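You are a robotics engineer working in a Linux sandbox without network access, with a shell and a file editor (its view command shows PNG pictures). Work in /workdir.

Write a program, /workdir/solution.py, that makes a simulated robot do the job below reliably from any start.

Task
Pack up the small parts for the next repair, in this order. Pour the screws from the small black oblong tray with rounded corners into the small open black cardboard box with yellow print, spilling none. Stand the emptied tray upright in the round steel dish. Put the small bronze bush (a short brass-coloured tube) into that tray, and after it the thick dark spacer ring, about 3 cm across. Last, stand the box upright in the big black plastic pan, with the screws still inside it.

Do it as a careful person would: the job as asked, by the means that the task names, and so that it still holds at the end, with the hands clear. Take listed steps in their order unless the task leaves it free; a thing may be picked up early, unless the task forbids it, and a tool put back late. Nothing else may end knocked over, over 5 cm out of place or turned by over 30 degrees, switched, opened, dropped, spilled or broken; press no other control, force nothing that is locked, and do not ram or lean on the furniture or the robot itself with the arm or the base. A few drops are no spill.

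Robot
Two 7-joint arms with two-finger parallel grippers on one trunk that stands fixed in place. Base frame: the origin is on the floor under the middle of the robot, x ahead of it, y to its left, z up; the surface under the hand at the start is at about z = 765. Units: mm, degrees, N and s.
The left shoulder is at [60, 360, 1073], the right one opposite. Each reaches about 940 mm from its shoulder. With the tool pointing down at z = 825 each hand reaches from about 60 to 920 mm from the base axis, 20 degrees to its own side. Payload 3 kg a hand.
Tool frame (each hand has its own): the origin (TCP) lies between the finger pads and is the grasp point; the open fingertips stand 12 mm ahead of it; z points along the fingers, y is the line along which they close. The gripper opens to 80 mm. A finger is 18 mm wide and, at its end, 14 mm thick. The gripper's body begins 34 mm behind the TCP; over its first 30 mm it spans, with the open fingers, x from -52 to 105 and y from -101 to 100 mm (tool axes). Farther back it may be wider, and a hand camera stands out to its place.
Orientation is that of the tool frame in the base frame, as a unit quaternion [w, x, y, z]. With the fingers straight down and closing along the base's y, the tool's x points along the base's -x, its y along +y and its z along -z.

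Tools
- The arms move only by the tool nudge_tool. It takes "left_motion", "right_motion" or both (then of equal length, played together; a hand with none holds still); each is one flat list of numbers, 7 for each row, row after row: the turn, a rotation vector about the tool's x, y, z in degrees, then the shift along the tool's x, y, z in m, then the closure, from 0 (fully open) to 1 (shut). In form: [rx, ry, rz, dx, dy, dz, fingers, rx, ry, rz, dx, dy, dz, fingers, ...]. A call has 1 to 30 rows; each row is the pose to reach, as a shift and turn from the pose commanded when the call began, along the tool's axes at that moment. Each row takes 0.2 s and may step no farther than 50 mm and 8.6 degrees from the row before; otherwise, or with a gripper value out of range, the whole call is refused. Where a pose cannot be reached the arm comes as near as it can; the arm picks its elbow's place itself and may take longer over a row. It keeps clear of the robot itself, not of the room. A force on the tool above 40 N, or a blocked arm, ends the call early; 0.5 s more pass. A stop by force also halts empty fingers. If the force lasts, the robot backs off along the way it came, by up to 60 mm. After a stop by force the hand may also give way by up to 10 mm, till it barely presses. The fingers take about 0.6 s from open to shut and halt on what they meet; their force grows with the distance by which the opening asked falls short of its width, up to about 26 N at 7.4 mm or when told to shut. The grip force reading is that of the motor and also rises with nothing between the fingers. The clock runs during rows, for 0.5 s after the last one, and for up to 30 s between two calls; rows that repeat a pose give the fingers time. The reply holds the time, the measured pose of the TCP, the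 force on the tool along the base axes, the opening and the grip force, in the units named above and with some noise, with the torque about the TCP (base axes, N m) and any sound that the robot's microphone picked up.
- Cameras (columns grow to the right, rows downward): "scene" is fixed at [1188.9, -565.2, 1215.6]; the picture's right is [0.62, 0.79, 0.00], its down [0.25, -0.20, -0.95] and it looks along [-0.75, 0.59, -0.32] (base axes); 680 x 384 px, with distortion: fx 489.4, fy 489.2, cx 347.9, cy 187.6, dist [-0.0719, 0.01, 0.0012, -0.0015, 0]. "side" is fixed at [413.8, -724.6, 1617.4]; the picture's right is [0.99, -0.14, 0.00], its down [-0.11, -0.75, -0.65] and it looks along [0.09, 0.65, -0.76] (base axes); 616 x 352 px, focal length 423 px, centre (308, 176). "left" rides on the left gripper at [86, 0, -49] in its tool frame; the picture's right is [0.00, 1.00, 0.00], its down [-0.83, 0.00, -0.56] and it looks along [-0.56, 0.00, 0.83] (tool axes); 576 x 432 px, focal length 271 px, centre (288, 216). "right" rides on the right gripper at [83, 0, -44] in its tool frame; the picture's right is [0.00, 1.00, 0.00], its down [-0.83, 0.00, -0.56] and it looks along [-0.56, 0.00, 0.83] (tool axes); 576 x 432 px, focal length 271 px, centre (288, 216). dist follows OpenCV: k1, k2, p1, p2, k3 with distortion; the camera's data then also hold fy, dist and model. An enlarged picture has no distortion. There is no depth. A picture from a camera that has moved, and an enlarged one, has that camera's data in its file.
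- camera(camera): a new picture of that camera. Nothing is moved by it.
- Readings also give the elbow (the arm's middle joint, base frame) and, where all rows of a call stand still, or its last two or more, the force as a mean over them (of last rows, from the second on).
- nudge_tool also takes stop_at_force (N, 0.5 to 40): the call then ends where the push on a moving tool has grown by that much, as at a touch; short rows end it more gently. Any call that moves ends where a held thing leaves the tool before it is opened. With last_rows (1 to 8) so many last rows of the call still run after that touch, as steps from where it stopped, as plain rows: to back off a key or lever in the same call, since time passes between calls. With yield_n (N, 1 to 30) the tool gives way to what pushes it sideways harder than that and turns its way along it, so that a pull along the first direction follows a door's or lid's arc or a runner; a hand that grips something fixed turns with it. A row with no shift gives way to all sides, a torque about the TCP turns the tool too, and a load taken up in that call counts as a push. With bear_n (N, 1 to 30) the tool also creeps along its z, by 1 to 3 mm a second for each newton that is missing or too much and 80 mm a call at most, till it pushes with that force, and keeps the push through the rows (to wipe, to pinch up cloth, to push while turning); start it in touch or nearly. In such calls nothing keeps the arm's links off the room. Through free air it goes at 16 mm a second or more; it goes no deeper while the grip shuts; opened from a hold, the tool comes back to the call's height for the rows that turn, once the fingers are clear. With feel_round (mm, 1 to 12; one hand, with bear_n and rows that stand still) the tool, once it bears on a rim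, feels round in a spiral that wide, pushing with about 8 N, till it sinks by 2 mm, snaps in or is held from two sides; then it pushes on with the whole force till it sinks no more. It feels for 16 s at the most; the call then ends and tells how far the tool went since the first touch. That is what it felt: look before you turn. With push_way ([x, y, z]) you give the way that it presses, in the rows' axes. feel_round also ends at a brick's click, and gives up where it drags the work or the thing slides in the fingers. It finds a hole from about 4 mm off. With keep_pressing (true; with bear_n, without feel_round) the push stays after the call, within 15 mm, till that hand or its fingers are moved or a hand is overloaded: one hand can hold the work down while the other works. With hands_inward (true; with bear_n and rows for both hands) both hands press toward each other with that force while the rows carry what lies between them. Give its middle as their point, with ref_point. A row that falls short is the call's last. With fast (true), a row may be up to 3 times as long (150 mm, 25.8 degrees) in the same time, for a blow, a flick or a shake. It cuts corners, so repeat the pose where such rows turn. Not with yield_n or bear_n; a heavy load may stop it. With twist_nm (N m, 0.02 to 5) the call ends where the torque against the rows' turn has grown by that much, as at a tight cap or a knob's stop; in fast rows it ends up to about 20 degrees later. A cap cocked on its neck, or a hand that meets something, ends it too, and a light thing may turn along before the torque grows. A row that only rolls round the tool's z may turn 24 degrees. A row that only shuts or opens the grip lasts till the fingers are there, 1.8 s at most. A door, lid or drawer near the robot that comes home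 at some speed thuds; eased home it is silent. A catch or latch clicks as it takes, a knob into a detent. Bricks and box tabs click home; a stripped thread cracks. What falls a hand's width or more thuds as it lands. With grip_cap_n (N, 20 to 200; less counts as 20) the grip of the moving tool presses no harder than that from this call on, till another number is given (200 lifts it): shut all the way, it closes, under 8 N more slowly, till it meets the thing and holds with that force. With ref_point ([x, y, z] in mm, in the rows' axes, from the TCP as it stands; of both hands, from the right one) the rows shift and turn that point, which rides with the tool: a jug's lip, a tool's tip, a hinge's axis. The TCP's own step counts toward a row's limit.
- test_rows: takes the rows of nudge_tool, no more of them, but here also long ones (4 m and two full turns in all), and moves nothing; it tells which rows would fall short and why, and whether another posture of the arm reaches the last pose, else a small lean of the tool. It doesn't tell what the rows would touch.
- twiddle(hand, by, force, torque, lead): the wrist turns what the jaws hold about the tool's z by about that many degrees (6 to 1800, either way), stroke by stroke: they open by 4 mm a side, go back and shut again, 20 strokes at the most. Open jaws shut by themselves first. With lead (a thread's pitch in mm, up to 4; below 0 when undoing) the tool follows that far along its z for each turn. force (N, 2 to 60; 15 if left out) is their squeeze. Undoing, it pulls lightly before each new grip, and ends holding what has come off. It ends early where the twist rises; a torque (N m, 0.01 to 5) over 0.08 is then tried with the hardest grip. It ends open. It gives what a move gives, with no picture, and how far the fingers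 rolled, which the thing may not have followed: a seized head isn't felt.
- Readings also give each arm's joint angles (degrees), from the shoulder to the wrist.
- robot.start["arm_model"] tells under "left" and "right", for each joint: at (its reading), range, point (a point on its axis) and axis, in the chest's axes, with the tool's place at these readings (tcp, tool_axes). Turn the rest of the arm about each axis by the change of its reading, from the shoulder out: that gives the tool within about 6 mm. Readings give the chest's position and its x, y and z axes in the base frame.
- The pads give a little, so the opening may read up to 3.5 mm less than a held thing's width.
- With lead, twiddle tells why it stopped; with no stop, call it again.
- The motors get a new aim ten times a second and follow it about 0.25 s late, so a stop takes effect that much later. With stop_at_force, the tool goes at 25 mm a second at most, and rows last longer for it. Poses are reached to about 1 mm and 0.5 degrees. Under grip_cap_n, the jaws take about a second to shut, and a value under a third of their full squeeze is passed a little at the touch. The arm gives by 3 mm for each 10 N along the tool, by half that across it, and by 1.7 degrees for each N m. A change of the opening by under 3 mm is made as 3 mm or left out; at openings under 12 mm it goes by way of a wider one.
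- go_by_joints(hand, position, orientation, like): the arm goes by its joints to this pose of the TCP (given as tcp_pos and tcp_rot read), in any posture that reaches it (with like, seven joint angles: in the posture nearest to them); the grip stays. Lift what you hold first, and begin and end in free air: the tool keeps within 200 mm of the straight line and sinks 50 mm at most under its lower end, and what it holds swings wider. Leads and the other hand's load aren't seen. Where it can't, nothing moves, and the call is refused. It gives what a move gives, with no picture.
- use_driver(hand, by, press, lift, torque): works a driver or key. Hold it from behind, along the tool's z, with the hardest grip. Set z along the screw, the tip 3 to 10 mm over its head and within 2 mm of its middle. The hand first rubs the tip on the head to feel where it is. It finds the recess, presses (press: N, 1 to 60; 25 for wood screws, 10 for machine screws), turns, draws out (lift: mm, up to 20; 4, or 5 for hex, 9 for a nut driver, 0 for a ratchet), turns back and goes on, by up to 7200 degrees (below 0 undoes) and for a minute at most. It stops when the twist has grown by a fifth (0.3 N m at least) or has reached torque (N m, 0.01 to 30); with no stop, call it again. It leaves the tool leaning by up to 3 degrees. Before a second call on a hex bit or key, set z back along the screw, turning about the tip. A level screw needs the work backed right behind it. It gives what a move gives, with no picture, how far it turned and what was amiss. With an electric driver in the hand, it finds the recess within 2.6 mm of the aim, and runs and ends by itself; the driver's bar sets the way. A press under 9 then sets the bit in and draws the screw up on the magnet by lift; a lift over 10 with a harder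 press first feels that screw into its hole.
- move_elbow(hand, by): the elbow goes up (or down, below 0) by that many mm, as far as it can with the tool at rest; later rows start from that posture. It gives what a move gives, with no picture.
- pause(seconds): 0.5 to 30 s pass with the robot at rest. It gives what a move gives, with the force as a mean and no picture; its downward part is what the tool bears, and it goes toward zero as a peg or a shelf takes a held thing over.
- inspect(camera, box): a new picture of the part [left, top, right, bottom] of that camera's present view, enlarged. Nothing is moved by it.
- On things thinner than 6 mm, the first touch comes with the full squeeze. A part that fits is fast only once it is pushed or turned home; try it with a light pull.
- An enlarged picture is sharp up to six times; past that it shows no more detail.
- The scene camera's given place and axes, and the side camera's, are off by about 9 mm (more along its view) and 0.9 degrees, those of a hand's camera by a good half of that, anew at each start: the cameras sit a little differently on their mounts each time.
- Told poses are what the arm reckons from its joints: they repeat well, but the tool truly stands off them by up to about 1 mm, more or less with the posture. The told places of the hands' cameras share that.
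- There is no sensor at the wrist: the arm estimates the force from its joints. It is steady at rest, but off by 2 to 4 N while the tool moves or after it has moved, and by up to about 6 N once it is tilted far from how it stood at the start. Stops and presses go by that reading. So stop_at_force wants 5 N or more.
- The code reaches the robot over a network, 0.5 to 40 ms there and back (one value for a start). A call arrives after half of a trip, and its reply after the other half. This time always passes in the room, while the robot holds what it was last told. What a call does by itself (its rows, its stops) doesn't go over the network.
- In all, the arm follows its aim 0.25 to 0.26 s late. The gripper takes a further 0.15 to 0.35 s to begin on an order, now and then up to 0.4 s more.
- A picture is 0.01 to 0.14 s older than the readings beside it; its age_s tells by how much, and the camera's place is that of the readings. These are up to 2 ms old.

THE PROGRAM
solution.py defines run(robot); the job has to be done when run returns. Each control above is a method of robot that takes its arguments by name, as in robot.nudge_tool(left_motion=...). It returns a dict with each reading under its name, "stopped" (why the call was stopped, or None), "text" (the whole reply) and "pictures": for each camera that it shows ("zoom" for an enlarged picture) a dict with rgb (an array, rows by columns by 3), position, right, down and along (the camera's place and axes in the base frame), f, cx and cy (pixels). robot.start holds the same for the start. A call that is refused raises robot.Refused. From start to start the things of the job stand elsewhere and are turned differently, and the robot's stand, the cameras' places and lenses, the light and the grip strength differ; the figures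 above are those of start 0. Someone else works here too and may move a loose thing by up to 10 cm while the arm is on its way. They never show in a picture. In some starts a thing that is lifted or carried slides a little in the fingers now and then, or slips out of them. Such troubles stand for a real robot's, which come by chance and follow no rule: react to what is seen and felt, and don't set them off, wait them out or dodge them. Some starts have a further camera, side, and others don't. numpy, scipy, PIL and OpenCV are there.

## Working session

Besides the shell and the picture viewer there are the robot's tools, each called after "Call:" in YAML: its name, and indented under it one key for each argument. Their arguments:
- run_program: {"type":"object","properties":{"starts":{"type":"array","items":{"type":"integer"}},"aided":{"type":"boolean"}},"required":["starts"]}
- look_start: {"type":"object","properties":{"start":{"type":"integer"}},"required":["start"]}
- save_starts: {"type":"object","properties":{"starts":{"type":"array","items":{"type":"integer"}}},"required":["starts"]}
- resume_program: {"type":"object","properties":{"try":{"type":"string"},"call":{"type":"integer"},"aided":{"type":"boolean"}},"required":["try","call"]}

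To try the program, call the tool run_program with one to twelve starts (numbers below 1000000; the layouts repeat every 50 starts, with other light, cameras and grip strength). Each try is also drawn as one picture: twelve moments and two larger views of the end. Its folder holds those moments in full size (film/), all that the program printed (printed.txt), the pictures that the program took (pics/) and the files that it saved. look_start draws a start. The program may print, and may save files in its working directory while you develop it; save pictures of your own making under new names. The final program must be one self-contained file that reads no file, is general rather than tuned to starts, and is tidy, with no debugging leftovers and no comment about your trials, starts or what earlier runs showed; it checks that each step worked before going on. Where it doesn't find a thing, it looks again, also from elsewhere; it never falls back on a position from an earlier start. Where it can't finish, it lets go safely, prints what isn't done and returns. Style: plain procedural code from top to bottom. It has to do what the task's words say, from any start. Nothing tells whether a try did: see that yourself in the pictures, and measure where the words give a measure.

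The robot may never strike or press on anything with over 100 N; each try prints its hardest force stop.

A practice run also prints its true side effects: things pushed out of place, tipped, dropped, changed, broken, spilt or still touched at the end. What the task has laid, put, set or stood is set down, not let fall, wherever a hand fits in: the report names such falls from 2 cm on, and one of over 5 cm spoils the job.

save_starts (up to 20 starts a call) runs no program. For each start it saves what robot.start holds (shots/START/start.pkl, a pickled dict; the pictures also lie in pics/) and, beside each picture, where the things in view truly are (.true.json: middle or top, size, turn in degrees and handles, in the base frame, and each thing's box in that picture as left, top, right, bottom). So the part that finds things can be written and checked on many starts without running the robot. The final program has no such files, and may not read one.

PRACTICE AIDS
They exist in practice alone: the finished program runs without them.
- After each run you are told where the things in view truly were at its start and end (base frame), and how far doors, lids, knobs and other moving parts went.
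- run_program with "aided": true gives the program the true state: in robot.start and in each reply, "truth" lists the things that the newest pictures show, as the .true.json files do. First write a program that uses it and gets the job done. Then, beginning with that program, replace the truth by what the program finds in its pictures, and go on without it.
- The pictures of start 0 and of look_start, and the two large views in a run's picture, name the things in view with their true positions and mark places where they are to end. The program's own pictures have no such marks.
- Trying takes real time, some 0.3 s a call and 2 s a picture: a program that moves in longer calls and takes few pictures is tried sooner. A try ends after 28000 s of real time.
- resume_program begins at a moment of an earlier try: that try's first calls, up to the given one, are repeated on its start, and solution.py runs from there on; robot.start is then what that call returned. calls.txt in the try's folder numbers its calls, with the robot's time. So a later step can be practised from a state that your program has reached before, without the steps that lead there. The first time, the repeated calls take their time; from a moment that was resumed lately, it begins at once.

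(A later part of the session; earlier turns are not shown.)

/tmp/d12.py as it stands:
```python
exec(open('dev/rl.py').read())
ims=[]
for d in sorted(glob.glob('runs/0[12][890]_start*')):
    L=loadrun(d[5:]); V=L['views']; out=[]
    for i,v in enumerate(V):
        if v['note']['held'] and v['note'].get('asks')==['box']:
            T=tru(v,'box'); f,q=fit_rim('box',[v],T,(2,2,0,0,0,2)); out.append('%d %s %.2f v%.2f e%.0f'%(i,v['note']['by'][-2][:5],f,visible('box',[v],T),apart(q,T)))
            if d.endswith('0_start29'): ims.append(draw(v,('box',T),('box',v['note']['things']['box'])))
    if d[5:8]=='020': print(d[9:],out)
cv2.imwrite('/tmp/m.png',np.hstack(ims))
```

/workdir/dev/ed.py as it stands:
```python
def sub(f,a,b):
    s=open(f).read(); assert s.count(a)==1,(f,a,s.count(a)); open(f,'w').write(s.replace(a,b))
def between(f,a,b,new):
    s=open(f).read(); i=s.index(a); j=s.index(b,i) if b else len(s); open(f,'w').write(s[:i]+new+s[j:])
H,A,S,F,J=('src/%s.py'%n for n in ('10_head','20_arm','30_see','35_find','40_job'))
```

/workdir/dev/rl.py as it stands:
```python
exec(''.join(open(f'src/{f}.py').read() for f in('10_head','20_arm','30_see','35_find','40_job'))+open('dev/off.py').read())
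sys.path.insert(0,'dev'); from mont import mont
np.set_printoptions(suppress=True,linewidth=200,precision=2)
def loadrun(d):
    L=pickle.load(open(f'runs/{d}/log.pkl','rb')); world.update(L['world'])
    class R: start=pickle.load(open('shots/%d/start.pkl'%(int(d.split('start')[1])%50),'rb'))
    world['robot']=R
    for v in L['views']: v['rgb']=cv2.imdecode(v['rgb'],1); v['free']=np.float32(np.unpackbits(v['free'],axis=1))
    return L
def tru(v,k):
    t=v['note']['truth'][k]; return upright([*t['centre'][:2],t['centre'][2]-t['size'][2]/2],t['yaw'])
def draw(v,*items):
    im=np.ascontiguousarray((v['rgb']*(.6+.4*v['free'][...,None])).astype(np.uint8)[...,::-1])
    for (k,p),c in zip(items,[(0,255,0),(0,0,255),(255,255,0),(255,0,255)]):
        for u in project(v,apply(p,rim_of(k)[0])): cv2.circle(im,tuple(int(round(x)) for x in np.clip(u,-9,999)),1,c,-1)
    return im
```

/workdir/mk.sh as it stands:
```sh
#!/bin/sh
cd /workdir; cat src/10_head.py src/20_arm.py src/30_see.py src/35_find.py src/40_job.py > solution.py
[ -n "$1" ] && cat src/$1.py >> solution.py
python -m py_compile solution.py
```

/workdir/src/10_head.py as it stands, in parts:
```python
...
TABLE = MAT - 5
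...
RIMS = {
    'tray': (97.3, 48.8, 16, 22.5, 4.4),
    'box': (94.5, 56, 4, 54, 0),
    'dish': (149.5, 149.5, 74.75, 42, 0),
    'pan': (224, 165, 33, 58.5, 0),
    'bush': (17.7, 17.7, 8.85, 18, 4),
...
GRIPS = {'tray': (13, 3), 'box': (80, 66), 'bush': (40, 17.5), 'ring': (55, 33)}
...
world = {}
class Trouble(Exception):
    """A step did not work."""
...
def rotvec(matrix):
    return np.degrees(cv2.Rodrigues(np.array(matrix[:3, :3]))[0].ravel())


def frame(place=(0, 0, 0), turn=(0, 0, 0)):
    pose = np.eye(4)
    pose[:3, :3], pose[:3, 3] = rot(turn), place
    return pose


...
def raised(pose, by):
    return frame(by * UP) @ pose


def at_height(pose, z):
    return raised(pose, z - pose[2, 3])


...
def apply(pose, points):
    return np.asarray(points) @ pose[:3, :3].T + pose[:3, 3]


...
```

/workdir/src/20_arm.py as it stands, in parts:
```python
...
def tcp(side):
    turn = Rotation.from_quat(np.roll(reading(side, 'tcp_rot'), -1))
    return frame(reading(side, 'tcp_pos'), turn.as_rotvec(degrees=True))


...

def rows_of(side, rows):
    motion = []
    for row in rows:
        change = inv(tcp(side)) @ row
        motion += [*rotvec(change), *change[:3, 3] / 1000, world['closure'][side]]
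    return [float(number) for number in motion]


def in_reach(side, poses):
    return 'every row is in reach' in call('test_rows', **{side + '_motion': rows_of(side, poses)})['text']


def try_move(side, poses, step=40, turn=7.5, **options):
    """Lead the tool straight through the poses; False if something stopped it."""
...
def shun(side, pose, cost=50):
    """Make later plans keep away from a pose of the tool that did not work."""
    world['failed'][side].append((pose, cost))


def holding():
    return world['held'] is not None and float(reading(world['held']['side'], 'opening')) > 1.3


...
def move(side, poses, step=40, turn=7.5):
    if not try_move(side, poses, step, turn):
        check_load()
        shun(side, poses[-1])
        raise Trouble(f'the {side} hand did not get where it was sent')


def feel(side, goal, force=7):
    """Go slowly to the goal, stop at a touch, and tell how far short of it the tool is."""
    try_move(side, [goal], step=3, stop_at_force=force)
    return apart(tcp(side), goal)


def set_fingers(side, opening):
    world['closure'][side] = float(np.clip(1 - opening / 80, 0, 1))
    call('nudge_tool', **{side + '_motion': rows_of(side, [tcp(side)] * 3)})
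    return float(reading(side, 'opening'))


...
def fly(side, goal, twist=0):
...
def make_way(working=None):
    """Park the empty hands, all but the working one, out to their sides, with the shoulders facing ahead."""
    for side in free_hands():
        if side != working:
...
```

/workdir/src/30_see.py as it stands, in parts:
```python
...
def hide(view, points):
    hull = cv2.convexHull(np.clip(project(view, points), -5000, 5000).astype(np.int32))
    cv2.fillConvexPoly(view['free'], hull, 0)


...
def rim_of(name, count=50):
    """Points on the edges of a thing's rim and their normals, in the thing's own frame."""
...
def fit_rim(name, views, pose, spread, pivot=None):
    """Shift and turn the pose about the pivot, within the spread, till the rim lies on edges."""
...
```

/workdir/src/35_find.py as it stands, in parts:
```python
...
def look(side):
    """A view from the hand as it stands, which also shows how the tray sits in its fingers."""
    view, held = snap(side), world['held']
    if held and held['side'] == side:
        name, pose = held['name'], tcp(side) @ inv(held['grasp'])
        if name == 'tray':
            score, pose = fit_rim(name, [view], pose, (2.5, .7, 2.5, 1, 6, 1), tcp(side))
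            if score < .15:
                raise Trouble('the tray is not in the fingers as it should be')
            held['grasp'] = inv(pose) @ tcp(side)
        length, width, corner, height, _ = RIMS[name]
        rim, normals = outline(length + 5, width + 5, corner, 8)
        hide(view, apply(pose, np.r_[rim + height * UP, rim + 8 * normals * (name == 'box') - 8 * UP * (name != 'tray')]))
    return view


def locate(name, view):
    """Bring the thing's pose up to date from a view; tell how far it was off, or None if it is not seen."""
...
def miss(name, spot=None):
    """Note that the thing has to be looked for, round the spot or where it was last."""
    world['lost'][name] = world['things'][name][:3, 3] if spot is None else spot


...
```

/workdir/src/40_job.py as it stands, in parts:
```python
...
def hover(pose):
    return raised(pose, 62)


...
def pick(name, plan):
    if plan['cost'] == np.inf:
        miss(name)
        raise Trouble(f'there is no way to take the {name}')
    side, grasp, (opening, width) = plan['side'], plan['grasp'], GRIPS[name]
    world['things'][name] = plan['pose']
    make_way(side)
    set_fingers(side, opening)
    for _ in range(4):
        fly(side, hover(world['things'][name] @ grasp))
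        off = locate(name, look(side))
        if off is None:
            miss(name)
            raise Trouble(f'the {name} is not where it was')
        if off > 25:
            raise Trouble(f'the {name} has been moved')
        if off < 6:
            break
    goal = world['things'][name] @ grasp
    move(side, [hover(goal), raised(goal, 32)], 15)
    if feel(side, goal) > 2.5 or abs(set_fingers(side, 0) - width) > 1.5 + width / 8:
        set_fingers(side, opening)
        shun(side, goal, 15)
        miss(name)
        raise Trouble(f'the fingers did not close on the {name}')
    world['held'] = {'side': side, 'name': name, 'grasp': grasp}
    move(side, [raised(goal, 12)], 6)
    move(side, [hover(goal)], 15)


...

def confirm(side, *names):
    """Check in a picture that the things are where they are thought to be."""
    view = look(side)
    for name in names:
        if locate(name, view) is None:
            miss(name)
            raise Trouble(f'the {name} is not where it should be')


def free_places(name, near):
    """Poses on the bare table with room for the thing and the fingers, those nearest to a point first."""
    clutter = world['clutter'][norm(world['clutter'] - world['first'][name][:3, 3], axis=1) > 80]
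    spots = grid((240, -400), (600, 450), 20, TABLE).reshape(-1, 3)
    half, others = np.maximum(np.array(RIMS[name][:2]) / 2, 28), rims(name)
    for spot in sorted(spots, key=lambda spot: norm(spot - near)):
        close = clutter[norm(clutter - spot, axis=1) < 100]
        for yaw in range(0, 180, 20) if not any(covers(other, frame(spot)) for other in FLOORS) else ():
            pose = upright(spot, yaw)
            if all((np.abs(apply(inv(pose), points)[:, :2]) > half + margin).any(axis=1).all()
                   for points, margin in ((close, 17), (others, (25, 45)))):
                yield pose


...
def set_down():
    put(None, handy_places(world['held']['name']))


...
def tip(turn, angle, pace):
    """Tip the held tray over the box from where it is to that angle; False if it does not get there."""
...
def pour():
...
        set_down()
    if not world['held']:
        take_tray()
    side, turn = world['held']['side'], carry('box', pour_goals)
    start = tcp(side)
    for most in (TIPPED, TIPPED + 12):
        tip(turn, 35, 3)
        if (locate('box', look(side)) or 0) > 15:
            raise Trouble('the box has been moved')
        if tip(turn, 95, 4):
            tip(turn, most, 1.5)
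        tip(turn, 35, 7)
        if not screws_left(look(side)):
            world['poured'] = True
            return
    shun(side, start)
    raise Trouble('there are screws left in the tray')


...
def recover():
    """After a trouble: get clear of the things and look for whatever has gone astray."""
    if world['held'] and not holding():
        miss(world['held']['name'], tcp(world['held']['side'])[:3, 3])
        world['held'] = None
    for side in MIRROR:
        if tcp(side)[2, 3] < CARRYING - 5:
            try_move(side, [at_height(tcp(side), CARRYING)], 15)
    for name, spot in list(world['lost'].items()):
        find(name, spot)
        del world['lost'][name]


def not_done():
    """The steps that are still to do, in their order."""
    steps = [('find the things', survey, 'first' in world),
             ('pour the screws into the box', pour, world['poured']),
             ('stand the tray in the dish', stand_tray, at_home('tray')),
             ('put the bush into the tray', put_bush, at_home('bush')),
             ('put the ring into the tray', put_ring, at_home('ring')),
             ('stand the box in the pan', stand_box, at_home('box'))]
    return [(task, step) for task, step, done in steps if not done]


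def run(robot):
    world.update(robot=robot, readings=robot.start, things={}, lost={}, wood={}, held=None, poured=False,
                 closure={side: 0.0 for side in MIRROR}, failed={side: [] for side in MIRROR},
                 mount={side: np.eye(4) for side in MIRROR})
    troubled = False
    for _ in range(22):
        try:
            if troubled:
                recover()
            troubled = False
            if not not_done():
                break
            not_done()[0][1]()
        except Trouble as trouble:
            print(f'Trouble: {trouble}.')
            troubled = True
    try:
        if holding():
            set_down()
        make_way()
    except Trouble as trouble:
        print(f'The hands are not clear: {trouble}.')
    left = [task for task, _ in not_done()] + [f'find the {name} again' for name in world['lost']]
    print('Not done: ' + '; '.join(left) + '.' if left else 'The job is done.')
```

View /tmp/m.png

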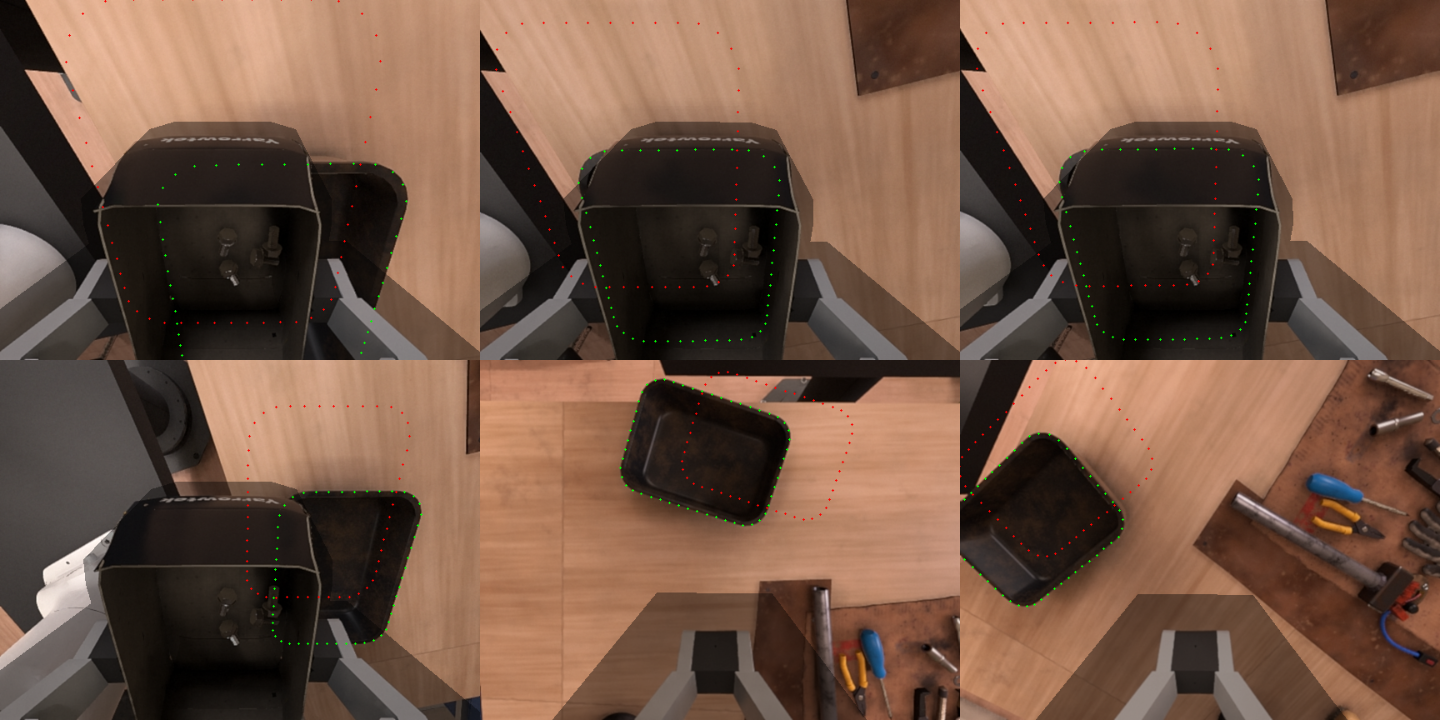

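```bash
cd /workdir && sed -i "s/runs\/0\[12\]\[890\]_start\*/runs\/020_start*/" /tmp/d12.py && python /tmp/d12.py
```

```text
start29 ['25 carry 0.40 v0.39 e3', '26 pour 0.26 v0.43 e4']
start30 ['21 carry 0.39 v0.74 e2', '22 pour 0.41 v0.72 e1']
start31 ['21 carry 0.39 v0.67 e2', '22 pour 0.38 v0.72 e3']
start32 ['21 carry 0.44 v0.61 e1', '22 pour 0.41 v0.74 e1']
start33 ['21 carry 0.32 v0.61 e2', '22 pour 0.40 v0.74 e2']
start34 ['25 carry 0.39 v0.61 e1', '26 pour 0.49 v0.74 e1']
start35 ['19 carry 0.43 v0.59 e2', '20 pour 0.37 v0.76 e2']
start36 ['19 carry 0.38 v0.61 e3', '20 pour 0.36 v0.76 e3']
start37 ['21 carry 0.36 v0.61 e1', '22 pour 0.39 v0.74 e2']
start38 ['19 carry 0.43 v0.61 e1', '20 pour 0.41 v0.74 e1']
```

View /tmp/m.png

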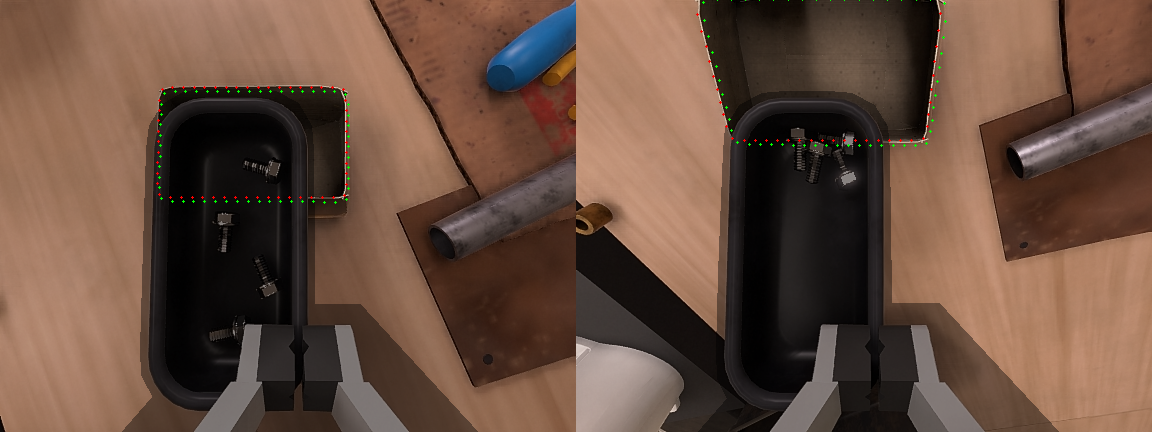

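```bash
cd /workdir && pkill -f plan_all.py; cat > /tmp/d13.py <<'E'
exec(open('dev/rl.py').read())
from multiprocessing import Pool
P=[(0,0,0),(8,0,0),(-8,0,0),(18,0,0),(-14,0,0),(0,0,12),(0,0,-12),(0,0,25),(0,0,-25),(0,8,0),(0,-6,0),(6,5,20)]
def one(d):
    L=loadrun(d); out=[]
    for v in L['views']:
        h=v['note']['held']
        if h and h['name']=='tray' and v['note']['by'][-2]=='carry':
            t=v['note']['tcp']; v['free']=np.ones_like(v['free'])
            for sign in(1,-1): hide(v,apply(t,[(x,sign*(1.3+y),z) for x in(12,-20) for y,z in((-3,15),(18,15),(-3,-8),(33,-18),(5,-34),(45,-34))]))
            s0,T=fit_rim('tray',[v],t@inv(h['grasp']),(2.5,.7,2.5,1,6,1),t); row=[]
            for dx,dz,p in P:
                g=inv(T)@t; g=frame((dx,0,dz))@g@frame(turn=(0,p,0)); q=t@inv(g); r=[]
                for sp in((2.5,.7,2.5,1,6,1),(9,.7,7,1,15,1)):
                    s,f=fit_rim('tray',[v],q,sp,t); r+=[s,norm(apply(f,rim_of('tray')[0])-apply(T,rim_of('tray')[0]),axis=1).max()]
                row.append(r)
            out.append(row)
    return out
with Pool(2) as Q: R=np.array(sum(Q.map(one,['020_start%d'%i for i in range(29,39)]),[]))
print(R.shape)
for p,r in zip(P,R.transpose(1,0,2)):
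    f=lambda s,e:'ok %2d score ok>=%.2f bad<=%.2f'%((e<4).sum(),s[e<4].min(initial=9),s[e>=4].max(initial=0))
    print(p,'| narrow',f(r[:,0],r[:,1]),'| wide',f(r[:,2],r[:,3]),'worst err %.0f'%r[:,3].max())
E
time python /tmp/d13.py
```

```text
(20, 12, 4)
(0, 0, 0) | narrow ok 20 score ok>=0.33 bad<=0.00 | wide ok 20 score ok>=0.33 bad<=0.00 worst err 3
(8, 0, 0) | narrow ok 19 score ok>=0.30 bad<=0.42 | wide ok 20 score ok>=0.32 bad<=0.00 worst err 3
(-8, 0, 0) | narrow ok 13 score ok>=0.29 bad<=0.38 | wide ok 20 score ok>=0.32 bad<=0.00 worst err 3
(18, 0, 0) | narrow ok  0 score ok>=9.00 bad<=0.31 | wide ok 20 score ok>=0.31 bad<=0.00 worst err 3
(-14, 0, 0) | narrow ok  0 score ok>=9.00 bad<=0.31 | wide ok 19 score ok>=0.32 bad<=0.29 worst err 21
(0, 0, 12) | narrow ok 19 score ok>=0.31 bad<=0.39 | wide ok 20 score ok>=0.33 bad<=0.00 worst err 3
(0, 0, -12) | narrow ok 20 score ok>=0.32 bad<=0.00 | wide ok 20 score ok>=0.33 bad<=0.00 worst err 3
(0, 0, 25) | narrow ok 14 score ok>=0.27 bad<=0.34 | wide ok 18 score ok>=0.32 bad<=0.38 worst err 20
(0, 0, -25) | narrow ok 20 score ok>=0.27 bad<=0.00 | wide ok 20 score ok>=0.32 bad<=0.00 worst err 3
(0, 8, 0) | narrow ok 16 score ok>=0.31 bad<=0.40 | wide ok 19 score ok>=0.33 bad<=0.31 worst err 14
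(0, -6, 0) | narrow ok 19 score ok>=0.31 bad<=0.38 | wide ok 20 score ok>=0.32 bad<=0.00 worst err 3
(6, 5, 20) | narrow ok 19 score ok>=0.26 bad<=0.20 | wide ok 20 score ok>=0.32 bad<=0.00 worst err 4
real	0m50.130s
user	1m23.670s
sys	0m6.005s
```

```bash
cd /workdir && cat > /tmp/e.py <<'E'
exec(open('dev/ed.py').read())
between(A,"def rows_of(","def in_reach(",'''def rows_of(side, rows):
    """The poses as a flat list of rows; a turn of over 180 degrees keeps its sense."""
    motion, turn = [], np.zeros(3)
    for row in rows:
        change = inv(tcp(side)) @ row
        short = rotvec(change)
        turn = min(short, short * (1 - 360 / max(norm(short), 1e-9)), key=lambda way: norm(way - turn))
        motion += [*turn, *change[:3, 3] / 1000, world['closure'][side]]
    return [float(number) for number in motion]


''')
between(F,"            score, pose = fit_rim(name, [view], pose, (2.5","        length, width, corner, height, _ = RIMS[name]","""            for spread in ((9, .7, 7, 1, 15, 1), (2.5, .7, 2.5, 1, 6, 1)):
                score, pose = fit_rim(name, [view], pose, spread, tcp(side))
            held['awry'] = score < .18
            if held['awry']:
                raise Trouble('the tray is not in the fingers as it should be')
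            held['grasp'] = inv(pose) @ tcp(side)
""")
between(J,"    for _ in range(4):\n        fly(side, hover","    if feel(side, goal) > 2.5","""    for _ in range(4):
        fly(side, hover(world['things'][name] @ grasp))
        off = confirm(side, name)
        if off > 25:
            raise Trouble(f'the {name} has been moved')
        if off < 6:
            break
    goal = world['things'][name] @ grasp
    move(side, [hover(goal), raised(goal, 36)], 15)
    if (locate(name, look(side)) or 0) > 6:
        raise Trouble(f'the {name} has been moved')
    goal = world['things'][name] @ grasp
    move(side, [raised(goal, 32)])
""")
sub(J,"world['held'] = {'side': side, 'name': name, 'grasp': grasp}","world['held'] = {'side': side, 'name': name, 'grasp': grasp, 'awry': False}")
between(J,"def confirm(","def free_places(",'''def confirm(side, name):
    """Check in a picture that the thing is still near where it is thought to be; tell how far it is off."""
    off = locate(name, look(side))
    if off is None:
        miss(name)
        raise Trouble(f'the {name} is not where it should be')
    return off


''')
sub(J,"""        tip(turn, 35, 3)
        if (locate('box', look(side)) or 0) > 15:
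            raise Trouble('the box has been moved')
""","""        tip(turn, 22, 3)
        off = locate('box', look(side))
        if off is None or off > 15:
            shun(side, start, 15)
            raise Trouble('the box is no longer under the tray')
""")
sub(J,"        if tip(turn, 95, 4):","        if tip(turn, 95, 3.5):")
sub(J,"""        del world['lost'][name]
""","""        del world['lost'][name]
    if world['held'] and world['held']['awry']:
        set_down()


def let_go():
    \"\"\"Stand the held thing on a free place; failing that, lower it till it touches and open the fingers.\"\"\"
    side, name = world['held']['side'], world['held']['name']
    try:
        set_down()
    except Trouble:
        if holding():
            feel(side, at_height(tcp(side), TABLE + 15))
            set_fingers(side, GRIPS[name][0])
            try_move(side, [raised(tcp(side), 70)], 10)
""")
sub(J,"""        if holding():
            set_down()
        make_way()
""","""        if holding():
            let_go()
        world['held'] = None
        make_way()
""")
E
python /tmp/e.py && ./mk.sh dbg && sed -n '/^def pour()/,/^# ---/p' src/40_job.py
```

```text
def pour():
    if world['held'] and (world['held']['name'] != 'tray' or not plan_onward(pour_goals)):
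        set_down()
    if not world['held']:
        take_tray()
    side, turn = world['held']['side'], carry('box', pour_goals)
    start = tcp(side)
    for most in (TIPPED, TIPPED + 12):
        tip(turn, 22, 3)
        off = locate('box', look(side))
        if off is None or off > 15:
            shun(side, start, 15)
            raise Trouble('the box is no longer under the tray')
        if tip(turn, 95, 3.5):
            tip(turn, most, 1.5)
        tip(turn, 35, 7)
        if not screws_left(look(side)):
            world['poured'] = True
            return
    shun(side, start)
    raise Trouble('there are screws left in the tray')


# ---------------------------------------------------------------- the other steps
```

```bash
cd /workdir && cat mk.sh && wc -l src/* solution.py
```

```text
#!/bin/sh
cd /workdir; cat src/10_head.py src/20_arm.py src/30_see.py src/35_find.py src/40_job.py > solution.py
[ -n "$1" ] && cat src/$1.py >> solution.py
python -m py_compile solution.py
   152 src/10_head.py
   225 src/20_arm.py
   281 src/30_see.py
   205 src/35_find.py
   410 src/40_job.py
    53 src/aid.py
    58 src/cheat.py
    56 src/dbg.py
    23 src/exp1.py
   112 src/mech.py
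  1329 solution.py
  2904 total
```

```bash
cd /workdir && cat src/10_head.py src/20_arm.py
```

```text
"""Pour the screws into the box, stand the tray in the dish, put the bush and the ring
into the tray and stand the box in the pan.

Units are mm and degrees. A pose is a 4 x 4 matrix in the base frame; a thing's pose has
its origin in the middle of its foot and its x axis along its length.
"""
from functools import cache
from itertools import islice, product

import cv2
import numpy as np
from numpy.linalg import inv, norm
from scipy.optimize import least_squares
from scipy.spatial.transform import Rotation

MAT = 765.0
TABLE = MAT - 5
FLYING = TABLE + 200
CARRYING = TABLE + 110
TIPPED = 126
UP = np.array([0, 0, 1.0])
MIRROR = {'left': 1, 'right': -1}
CAMERA_ON_TOOL = np.array([85.0, 0, -47])
BENCH = (180, -660), (1020, 660)

# Where a hand's camera looks over the bench from: x, y, height, heading, lean.
LOOKOUTS = ((420, 480, 430, 0, -30), (430, 415, 430, 0, -30), (480, 260, 400, 55, -20), (535, 225, 400, 55, -20),
            (570, 380, 390, -70, -15), (630, 400, 390, -70, -15), (660, 150, 320, -20, 0), (640, 70, 360, 45, -20),
            (400, 110, 390, -30, -28))

# The rim of each thing: length, width, corner radius, height over the foot, breadth.
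RIMS = {
    'tray': (97.3, 48.8, 16, 22.5, 4.4),
    'box': (94.5, 56, 4, 54, 0),
    'dish': (149.5, 149.5, 74.75, 42, 0),
    'pan': (224, 165, 33, 58.5, 0),
    'bush': (17.7, 17.7, 8.85, 18, 4),
    'ring': (33.6, 33.6, 16.8, 12, 4.8),
}

# The least and the most that tones() may give for each thing.
TONES = {
    'tray': ((-3, -1.5, -.7, -.15), (.3, .9, 0, .12)),
    'box': ((-3, -3, -.45, -.08), (-.3, -.35, .2, .15)),
    'dish': ((-2, -1, -.55, -.1), (.8, .5, .15, .12)),
    'pan': ((-3, -3, -.55, -.1), (-.45, -.5, .1, .1)),
    'bush': ((-3, -1.4, .05, .02), (-.3, .1, .8, .3)),
    'ring': ((-3, -3, -.55, -.15), (-.25, -.45, .03, .04)),
}

# What each thing is to end in, how high over its foot that container's floor is, and how far
# a load's middle may be off the container's.
HOMES = {'tray': 'dish', 'bush': 'tray', 'ring': 'tray', 'box': 'pan'}
FLOORS = {'dish': 14, 'tray': 4, 'pan': 4}
LEEWAY = {'dish': (16, 16), 'tray': (40, 16), 'pan': (48, 32)}

# The fingers' opening before the grasp and what they read once shut on the thing.
GRIPS = {'tray': (13, 3), 'box': (80, 66), 'bush': (40, 17.5), 'ring': (55, 33)}

# Balls that cover the hand without its fingers, in the tool frame: x, y, z, radius.
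HAND = np.array([(x, y, -45, 12) for x in (-9, 9) for y in range(-90, 91, 20)]
                + [(0, y, -80, 28) for y in (-75, -35, 35, 75)]
                + [(90, 0, -60, 22), (-40, 0, -58, 17), (0, 0, -130, 55), (0, 0, -230, 60)], float)

world = {}


class Trouble(Exception):
    """A step did not work."""


# ---------------------------------------------------------------- geometry

def rot(vector):
    return cv2.Rodrigues(np.radians(np.asarray(vector, float)))[0]


def rotvec(matrix):
    return np.degrees(cv2.Rodrigues(np.array(matrix[:3, :3]))[0].ravel())


def frame(place=(0, 0, 0), turn=(0, 0, 0)):
    pose = np.eye(4)
    pose[:3, :3], pose[:3, 3] = rot(turn), place
    return pose


def upright(place, yaw):
    return frame(place, yaw * UP)


def downward(lean=0.0):
    """The tool with its fingers down, tipped by lean toward +x, and its camera on the -x side."""
    return frame(turn=(0, 180 - lean, 0))


def raised(pose, by):
    return frame(by * UP) @ pose


def at_height(pose, z):
    return raised(pose, z - pose[2, 3])


def yaw_of(pose):
    return np.degrees(np.arctan2(-pose[0, 1], pose[1, 1]))


def tilt_of(pose):
    return np.degrees(np.arccos(np.clip(pose[2, 2], -1, 1)))


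def wrap(angle):
    return (angle + 180) % 360 - 180


def apply(pose, points):
    return np.asarray(points) @ pose[:3, :3].T + pose[:3, 3]


def apart(one, other):
    return norm(one[:3, 3] - other[:3, 3])


def divide(poses, step, turn):
    """The poses after the first, with others between them so that no step is too long."""
    rows = []
    for one, other in zip(poses, poses[1:]):
        shift, swing = (inv(one) @ other)[:3, 3], rotvec(inv(one) @ other)
        count = int(max(norm(shift) / step, norm(swing) / turn)) + 1
        rows += [one @ frame(shift * k / count, swing * k / count) for k in range(1, count + 1)]
    return rows


@cache
def outline(length, width, corner, gap):
    """Points about gap apart round a rounded rectangle, and their outward normals."""
    half = np.array([length / 2 - corner, width / 2 - corner, 0])
    points, normals = [], []
    for quarter, signs in enumerate(((1, 1, 0), (-1, 1, 0), (-1, -1, 0), (1, -1, 0))):
        count = max(1, round(np.pi / 2 * corner / gap))
        for k in range(count):
            normals.append(rot(90 * (quarter + (k + .5) / count) * UP)[:, 0])
            points.append(half * signs + corner * normals[-1])
        out, along, _ = rot(90 * (quarter + 1) * UP).T
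        straight = 2 * half[quarter % 2]
        count = round(straight / gap)
        for k in range(count):
            normals.append(out)
            points.append(half * signs + corner * out + (k + .5) / count * straight * along)
    return np.array(points), np.array(normals)


# ---------------------------------------------------------------- the arms

def call(control, **arguments):
    try:
        reply = getattr(world['robot'], control)(**arguments)
    except world['robot'].Refused as refusal:
        raise Trouble(f'{control} was refused ({refusal})') from None
    if 'left_tcp_pos' in reply:
        world['readings'] = reply
    return reply


def reading(side, name):
    return np.array(world['readings'][f'{side}_{name}'], float)


def tcp(side):
    turn = Rotation.from_quat(np.roll(reading(side, 'tcp_rot'), -1))
    return frame(reading(side, 'tcp_pos'), turn.as_rotvec(degrees=True))


def linkage(side, angles):
    """The joints' axes and points and the tool's pose at these joint angles."""
    start = world['robot'].start
    model = start['arm_model'][side]
    link = frame(start['chest position'])
    link[:3, :3] = np.transpose(start['chest axes'])
    axes, points = [], []
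    for axis, point, change in zip(model['axis'], model['point'], angles - np.array(model['at'])):
        axes.append(link[:3, :3] @ axis)
        points.append(apply(link, point))
        joint = frame(turn=change * np.array(axis))
        joint[:3, 3] = point - joint[:3, :3] @ point
        link = link @ joint
    tool = frame(model['tcp'])
    tool[:3, :3] = np.transpose(model['tool_axes'])
    return np.array(axes), np.array(points), link @ tool


def shoulder(side):
    start = world['robot'].start
    return start['chest position'] + np.array(start['arm_model'][side]['point'][1])


def solve_joints(side, angles, goal, rounds=12):
    """Joint angles near the given ones that bring the tool to the goal, or None."""
    low, high = np.transpose(world['robot'].start['arm_model'][side]['range'])
    for _ in range(rounds):
        axes, points, tool = linkage(side, angles)
        error = np.r_[(goal - tool)[:3, 3] / 5.2, rotvec(goal @ inv(tool))]
        if np.abs(error).max() < .15:
            return angles
        jacobian = np.r_[np.cross(axes, tool[:3, 3] - points).T / 300, axes.T]
        change = jacobian.T @ np.linalg.solve(jacobian @ jacobian.T + 1e-3 * np.eye(6), error)
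        angles = np.clip(angles + change / max(1, np.abs(change).max() / 15), low + 3, high - 3)
    return None


def posture(side, goal, twist=0):
    """Joint angles with the elbow up that reach the goal, the first joint turned inward by twist, or None."""
    model = world['robot'].start['arm_model'][side]
    x, y, _ = apply(goal, -200 * UP) - shoulder(side)
    bearing, middle = np.degrees(np.arctan2(y, x)), np.mean(model['range'][6])
    roll = middle + wrap(MIRROR[side] * (yaw_of(goal) - bearing) - middle)
    return solve_joints(side, np.array([twist - MIRROR[side] * bearing, 10, -twist, 110, 0, 50, roll]), goal, 30)


def rims(*ignored):
    """Points along the rims of the things."""
    return np.concatenate([apply(pose, outline(*RIMS[name][:3], 10)[0] + RIMS[name][3] * UP)
                           for name, pose in world['things'].items() if name not in ignored])


def gaps(middles, tops):
    """How far each of the middles is from the nearest post that ends in one of the tops."""
    offsets = middles[:, None] - tops
    offsets[..., 2] = np.maximum(offsets[..., 2], 0)
    return norm(offsets, axis=2).min(axis=1, initial=1000)


def clearance(side, angles, tops, bulk):
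    """How far the arm stays from the mat, the tops and the robot, and a load of that bulk from tall things."""
    axes, points, tool = linkage(side, angles)
    arm = [points[5] + MIRROR[side] * (back * axes[4] - out * axes[5])
           for back, out in ((0, 0), (0, 70), (80, 60), (100, 0), (170, 20), (250, 0))]
    middles, radii = np.r_[apply(tool, HAND[:, :3]), arm], np.r_[HAND[:, 3], np.full(len(arm), 68)]
    columns = [gaps(middles, [shoulder(other)]) - (85 if other == side else 108) for other in MIRROR]
    room = np.min([gaps(middles, tops), middles[:, 2] - MAT, *columns], axis=0)
    return min((room - radii).min(), gaps(tool[None, :3, 3], world['relief'])[0] - bulk)


def alike(one, other):
    return apart(one, other) < 35 and norm(rotvec(inv(one) @ other)) < 11


def rehearse(side, angles, poses, *handled):
    """The cost of leading the tool through the poses (infinite if it can't) and the last joint angles.

    It grows with the joints' travel and with nearness to things, to the joints' ends, to a
    straight wrist and to poses that have failed before.
    """
    low, high = np.transpose(world['robot'].start['arm_model'][side]['range'])
    tops, bulk = np.r_[rims(*handled), world['relief']], RIMS[handled[0]][0] / 2 + 35
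    setbacks = sum(cost for failed, cost in world['failed'][side] if any(alike(failed, pose) for pose in poses[-6:]))
    room, slack, bend, travel = 30, 25, 15, 0
    for pose in divide([linkage(side, angles)[2]] + poses, 60, 16):
        before, angles = angles, solve_joints(side, angles, pose)
        room = -1 if angles is None else min(room, clearance(side, angles, tops, bulk))
        if room < 0 or setbacks >= 100:
            return np.inf, None
        slack, bend = min(slack, (angles - low).min(), (high - angles).min()), min(bend, angles[5])
        travel += np.abs(angles - before).max()
    return travel / 30 + (30 - room) ** 2 / 20 + (25 - slack) ** 3 / 120 + (15 - bend) ** 2 / 10 + setbacks, angles


def routes(start, goal, height):
    """The ways from start to goal by way of that height, turning one way round or the other."""
    start, end = at_height(start, max(height, start[2, 3])), at_height(goal, max(height, goal[2, 3]))
    short = wrap(yaw_of(goal) - yaw_of(start))
    ways = []
    for swing in [short] + [short - np.copysign(360, short)] * int(abs(short) > 60):
        rest = rotvec(inv(frame(turn=swing * UP) @ start) @ end)
        way = []
        for part in np.linspace(0, 1, 7):
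            way.append(frame(turn=part * swing * UP) @ start @ frame(turn=part * rest))
            way[-1][:3, 3] = start[:3, 3] + part * (end - start)[:3, 3]
        ways.append(way + [goal])
    return ways


def rows_of(side, rows):
    """The poses as a flat list of rows; a turn of over 180 degrees keeps its sense."""
    motion, turn = [], np.zeros(3)
    for row in rows:
        change = inv(tcp(side)) @ row
        short = rotvec(change)
        turn = min(short, short * (1 - 360 / max(norm(short), 1e-9)), key=lambda way: norm(way - turn))
        motion += [*turn, *change[:3, 3] / 1000, world['closure'][side]]
    return [float(number) for number in motion]


def in_reach(side, poses):
    return 'every row is in reach' in call('test_rows', **{side + '_motion': rows_of(side, poses)})['text']


def try_move(side, poses, step=40, turn=7.5, **options):
    """Lead the tool straight through the poses; False if something stopped it."""
    rows = divide([tcp(side)] + poses, step, turn)
    for first in range(0, len(rows), 22):
        motion = {side + '_motion': rows_of(side, rows[first:first + 22])}
        if call('nudge_tool', **motion, **options)['stopped']:
            call('pause', seconds=1)  # Fingers that have lost their load take that long to shut.
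            return False
    return apart(tcp(side), poses[-1]) < 5 and norm(rotvec(inv(tcp(side)) @ poses[-1])) < 3


def shun(side, pose, cost=50):
    """Make later plans keep away from a pose of the tool that did not work."""
    world['failed'][side].append((pose, cost))


def holding():
    return world['held'] is not None and float(reading(world['held']['side'], 'opening')) > 1.3


def check_load():
    if world['held'] and not holding():
        raise Trouble(f"the {world['held']['name']} has slipped out of the fingers")


def move(side, poses, step=40, turn=7.5):
    if not try_move(side, poses, step, turn):
        check_load()
        shun(side, poses[-1])
        raise Trouble(f'the {side} hand did not get where it was sent')


def feel(side, goal, force=7):
    """Go slowly to the goal, stop at a touch, and tell how far short of it the tool is."""
    try_move(side, [goal], step=3, stop_at_force=force)
    return apart(tcp(side), goal)


def set_fingers(side, opening):
    world['closure'][side] = float(np.clip(1 - opening / 80, 0, 1))
    call('nudge_tool', **{side + '_motion': rows_of(side, [tcp(side)] * 3)})
    return float(reading(side, 'opening'))


def by_joints(side, goal, twist=0):
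    """Go to the goal by the joints, ending with the elbow up."""
    angles = posture(side, goal, twist)
    if angles is None or tcp(side)[2, 3] < FLYING - 30:
        raise Trouble(f'the {side} hand cannot get there')
    call('go_by_joints', hand=side, position=goal[:3, 3].tolist(), like=angles.tolist(),
         orientation=np.roll(Rotation.from_matrix(goal[:3, :3]).as_quat(), 1).tolist())


def fly(side, goal, twist=0):
    """Bring the empty hand to the goal from above, if need be by way of the open space ahead."""
    if apart(tcp(side), goal) > 120 or norm(rotvec(inv(tcp(side)) @ goal)) > 30:
        if tcp(side)[2, 3] < FLYING - 10:
            try_move(side, [at_height(tcp(side), FLYING)])
        above = at_height(goal, max(goal[2, 3], FLYING))
        try:
            by_joints(side, above, twist)
        except Trouble:
            shun(side, goal, 15)
            by_joints(side, frame((540, 150 * MIRROR[side], TABLE + 340)) @ downward())
            by_joints(side, above, twist)
    if apart(tcp(side), goal) > 2 or norm(rotvec(inv(tcp(side)) @ goal)) > 2:
        move(side, [goal])


def free_hands():
    return [side for side in MIRROR if not world['held'] or world['held']['side'] != side]


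def make_way(working=None):
    """Park the empty hands, all but the working one, out to their sides, with the shoulders facing ahead."""
    for side in free_hands():
        if side != working:
            fly(side, upright((350, 640 * MIRROR[side], TABLE + 420), 40 * MIRROR[side]) @ downward(), 45)
```

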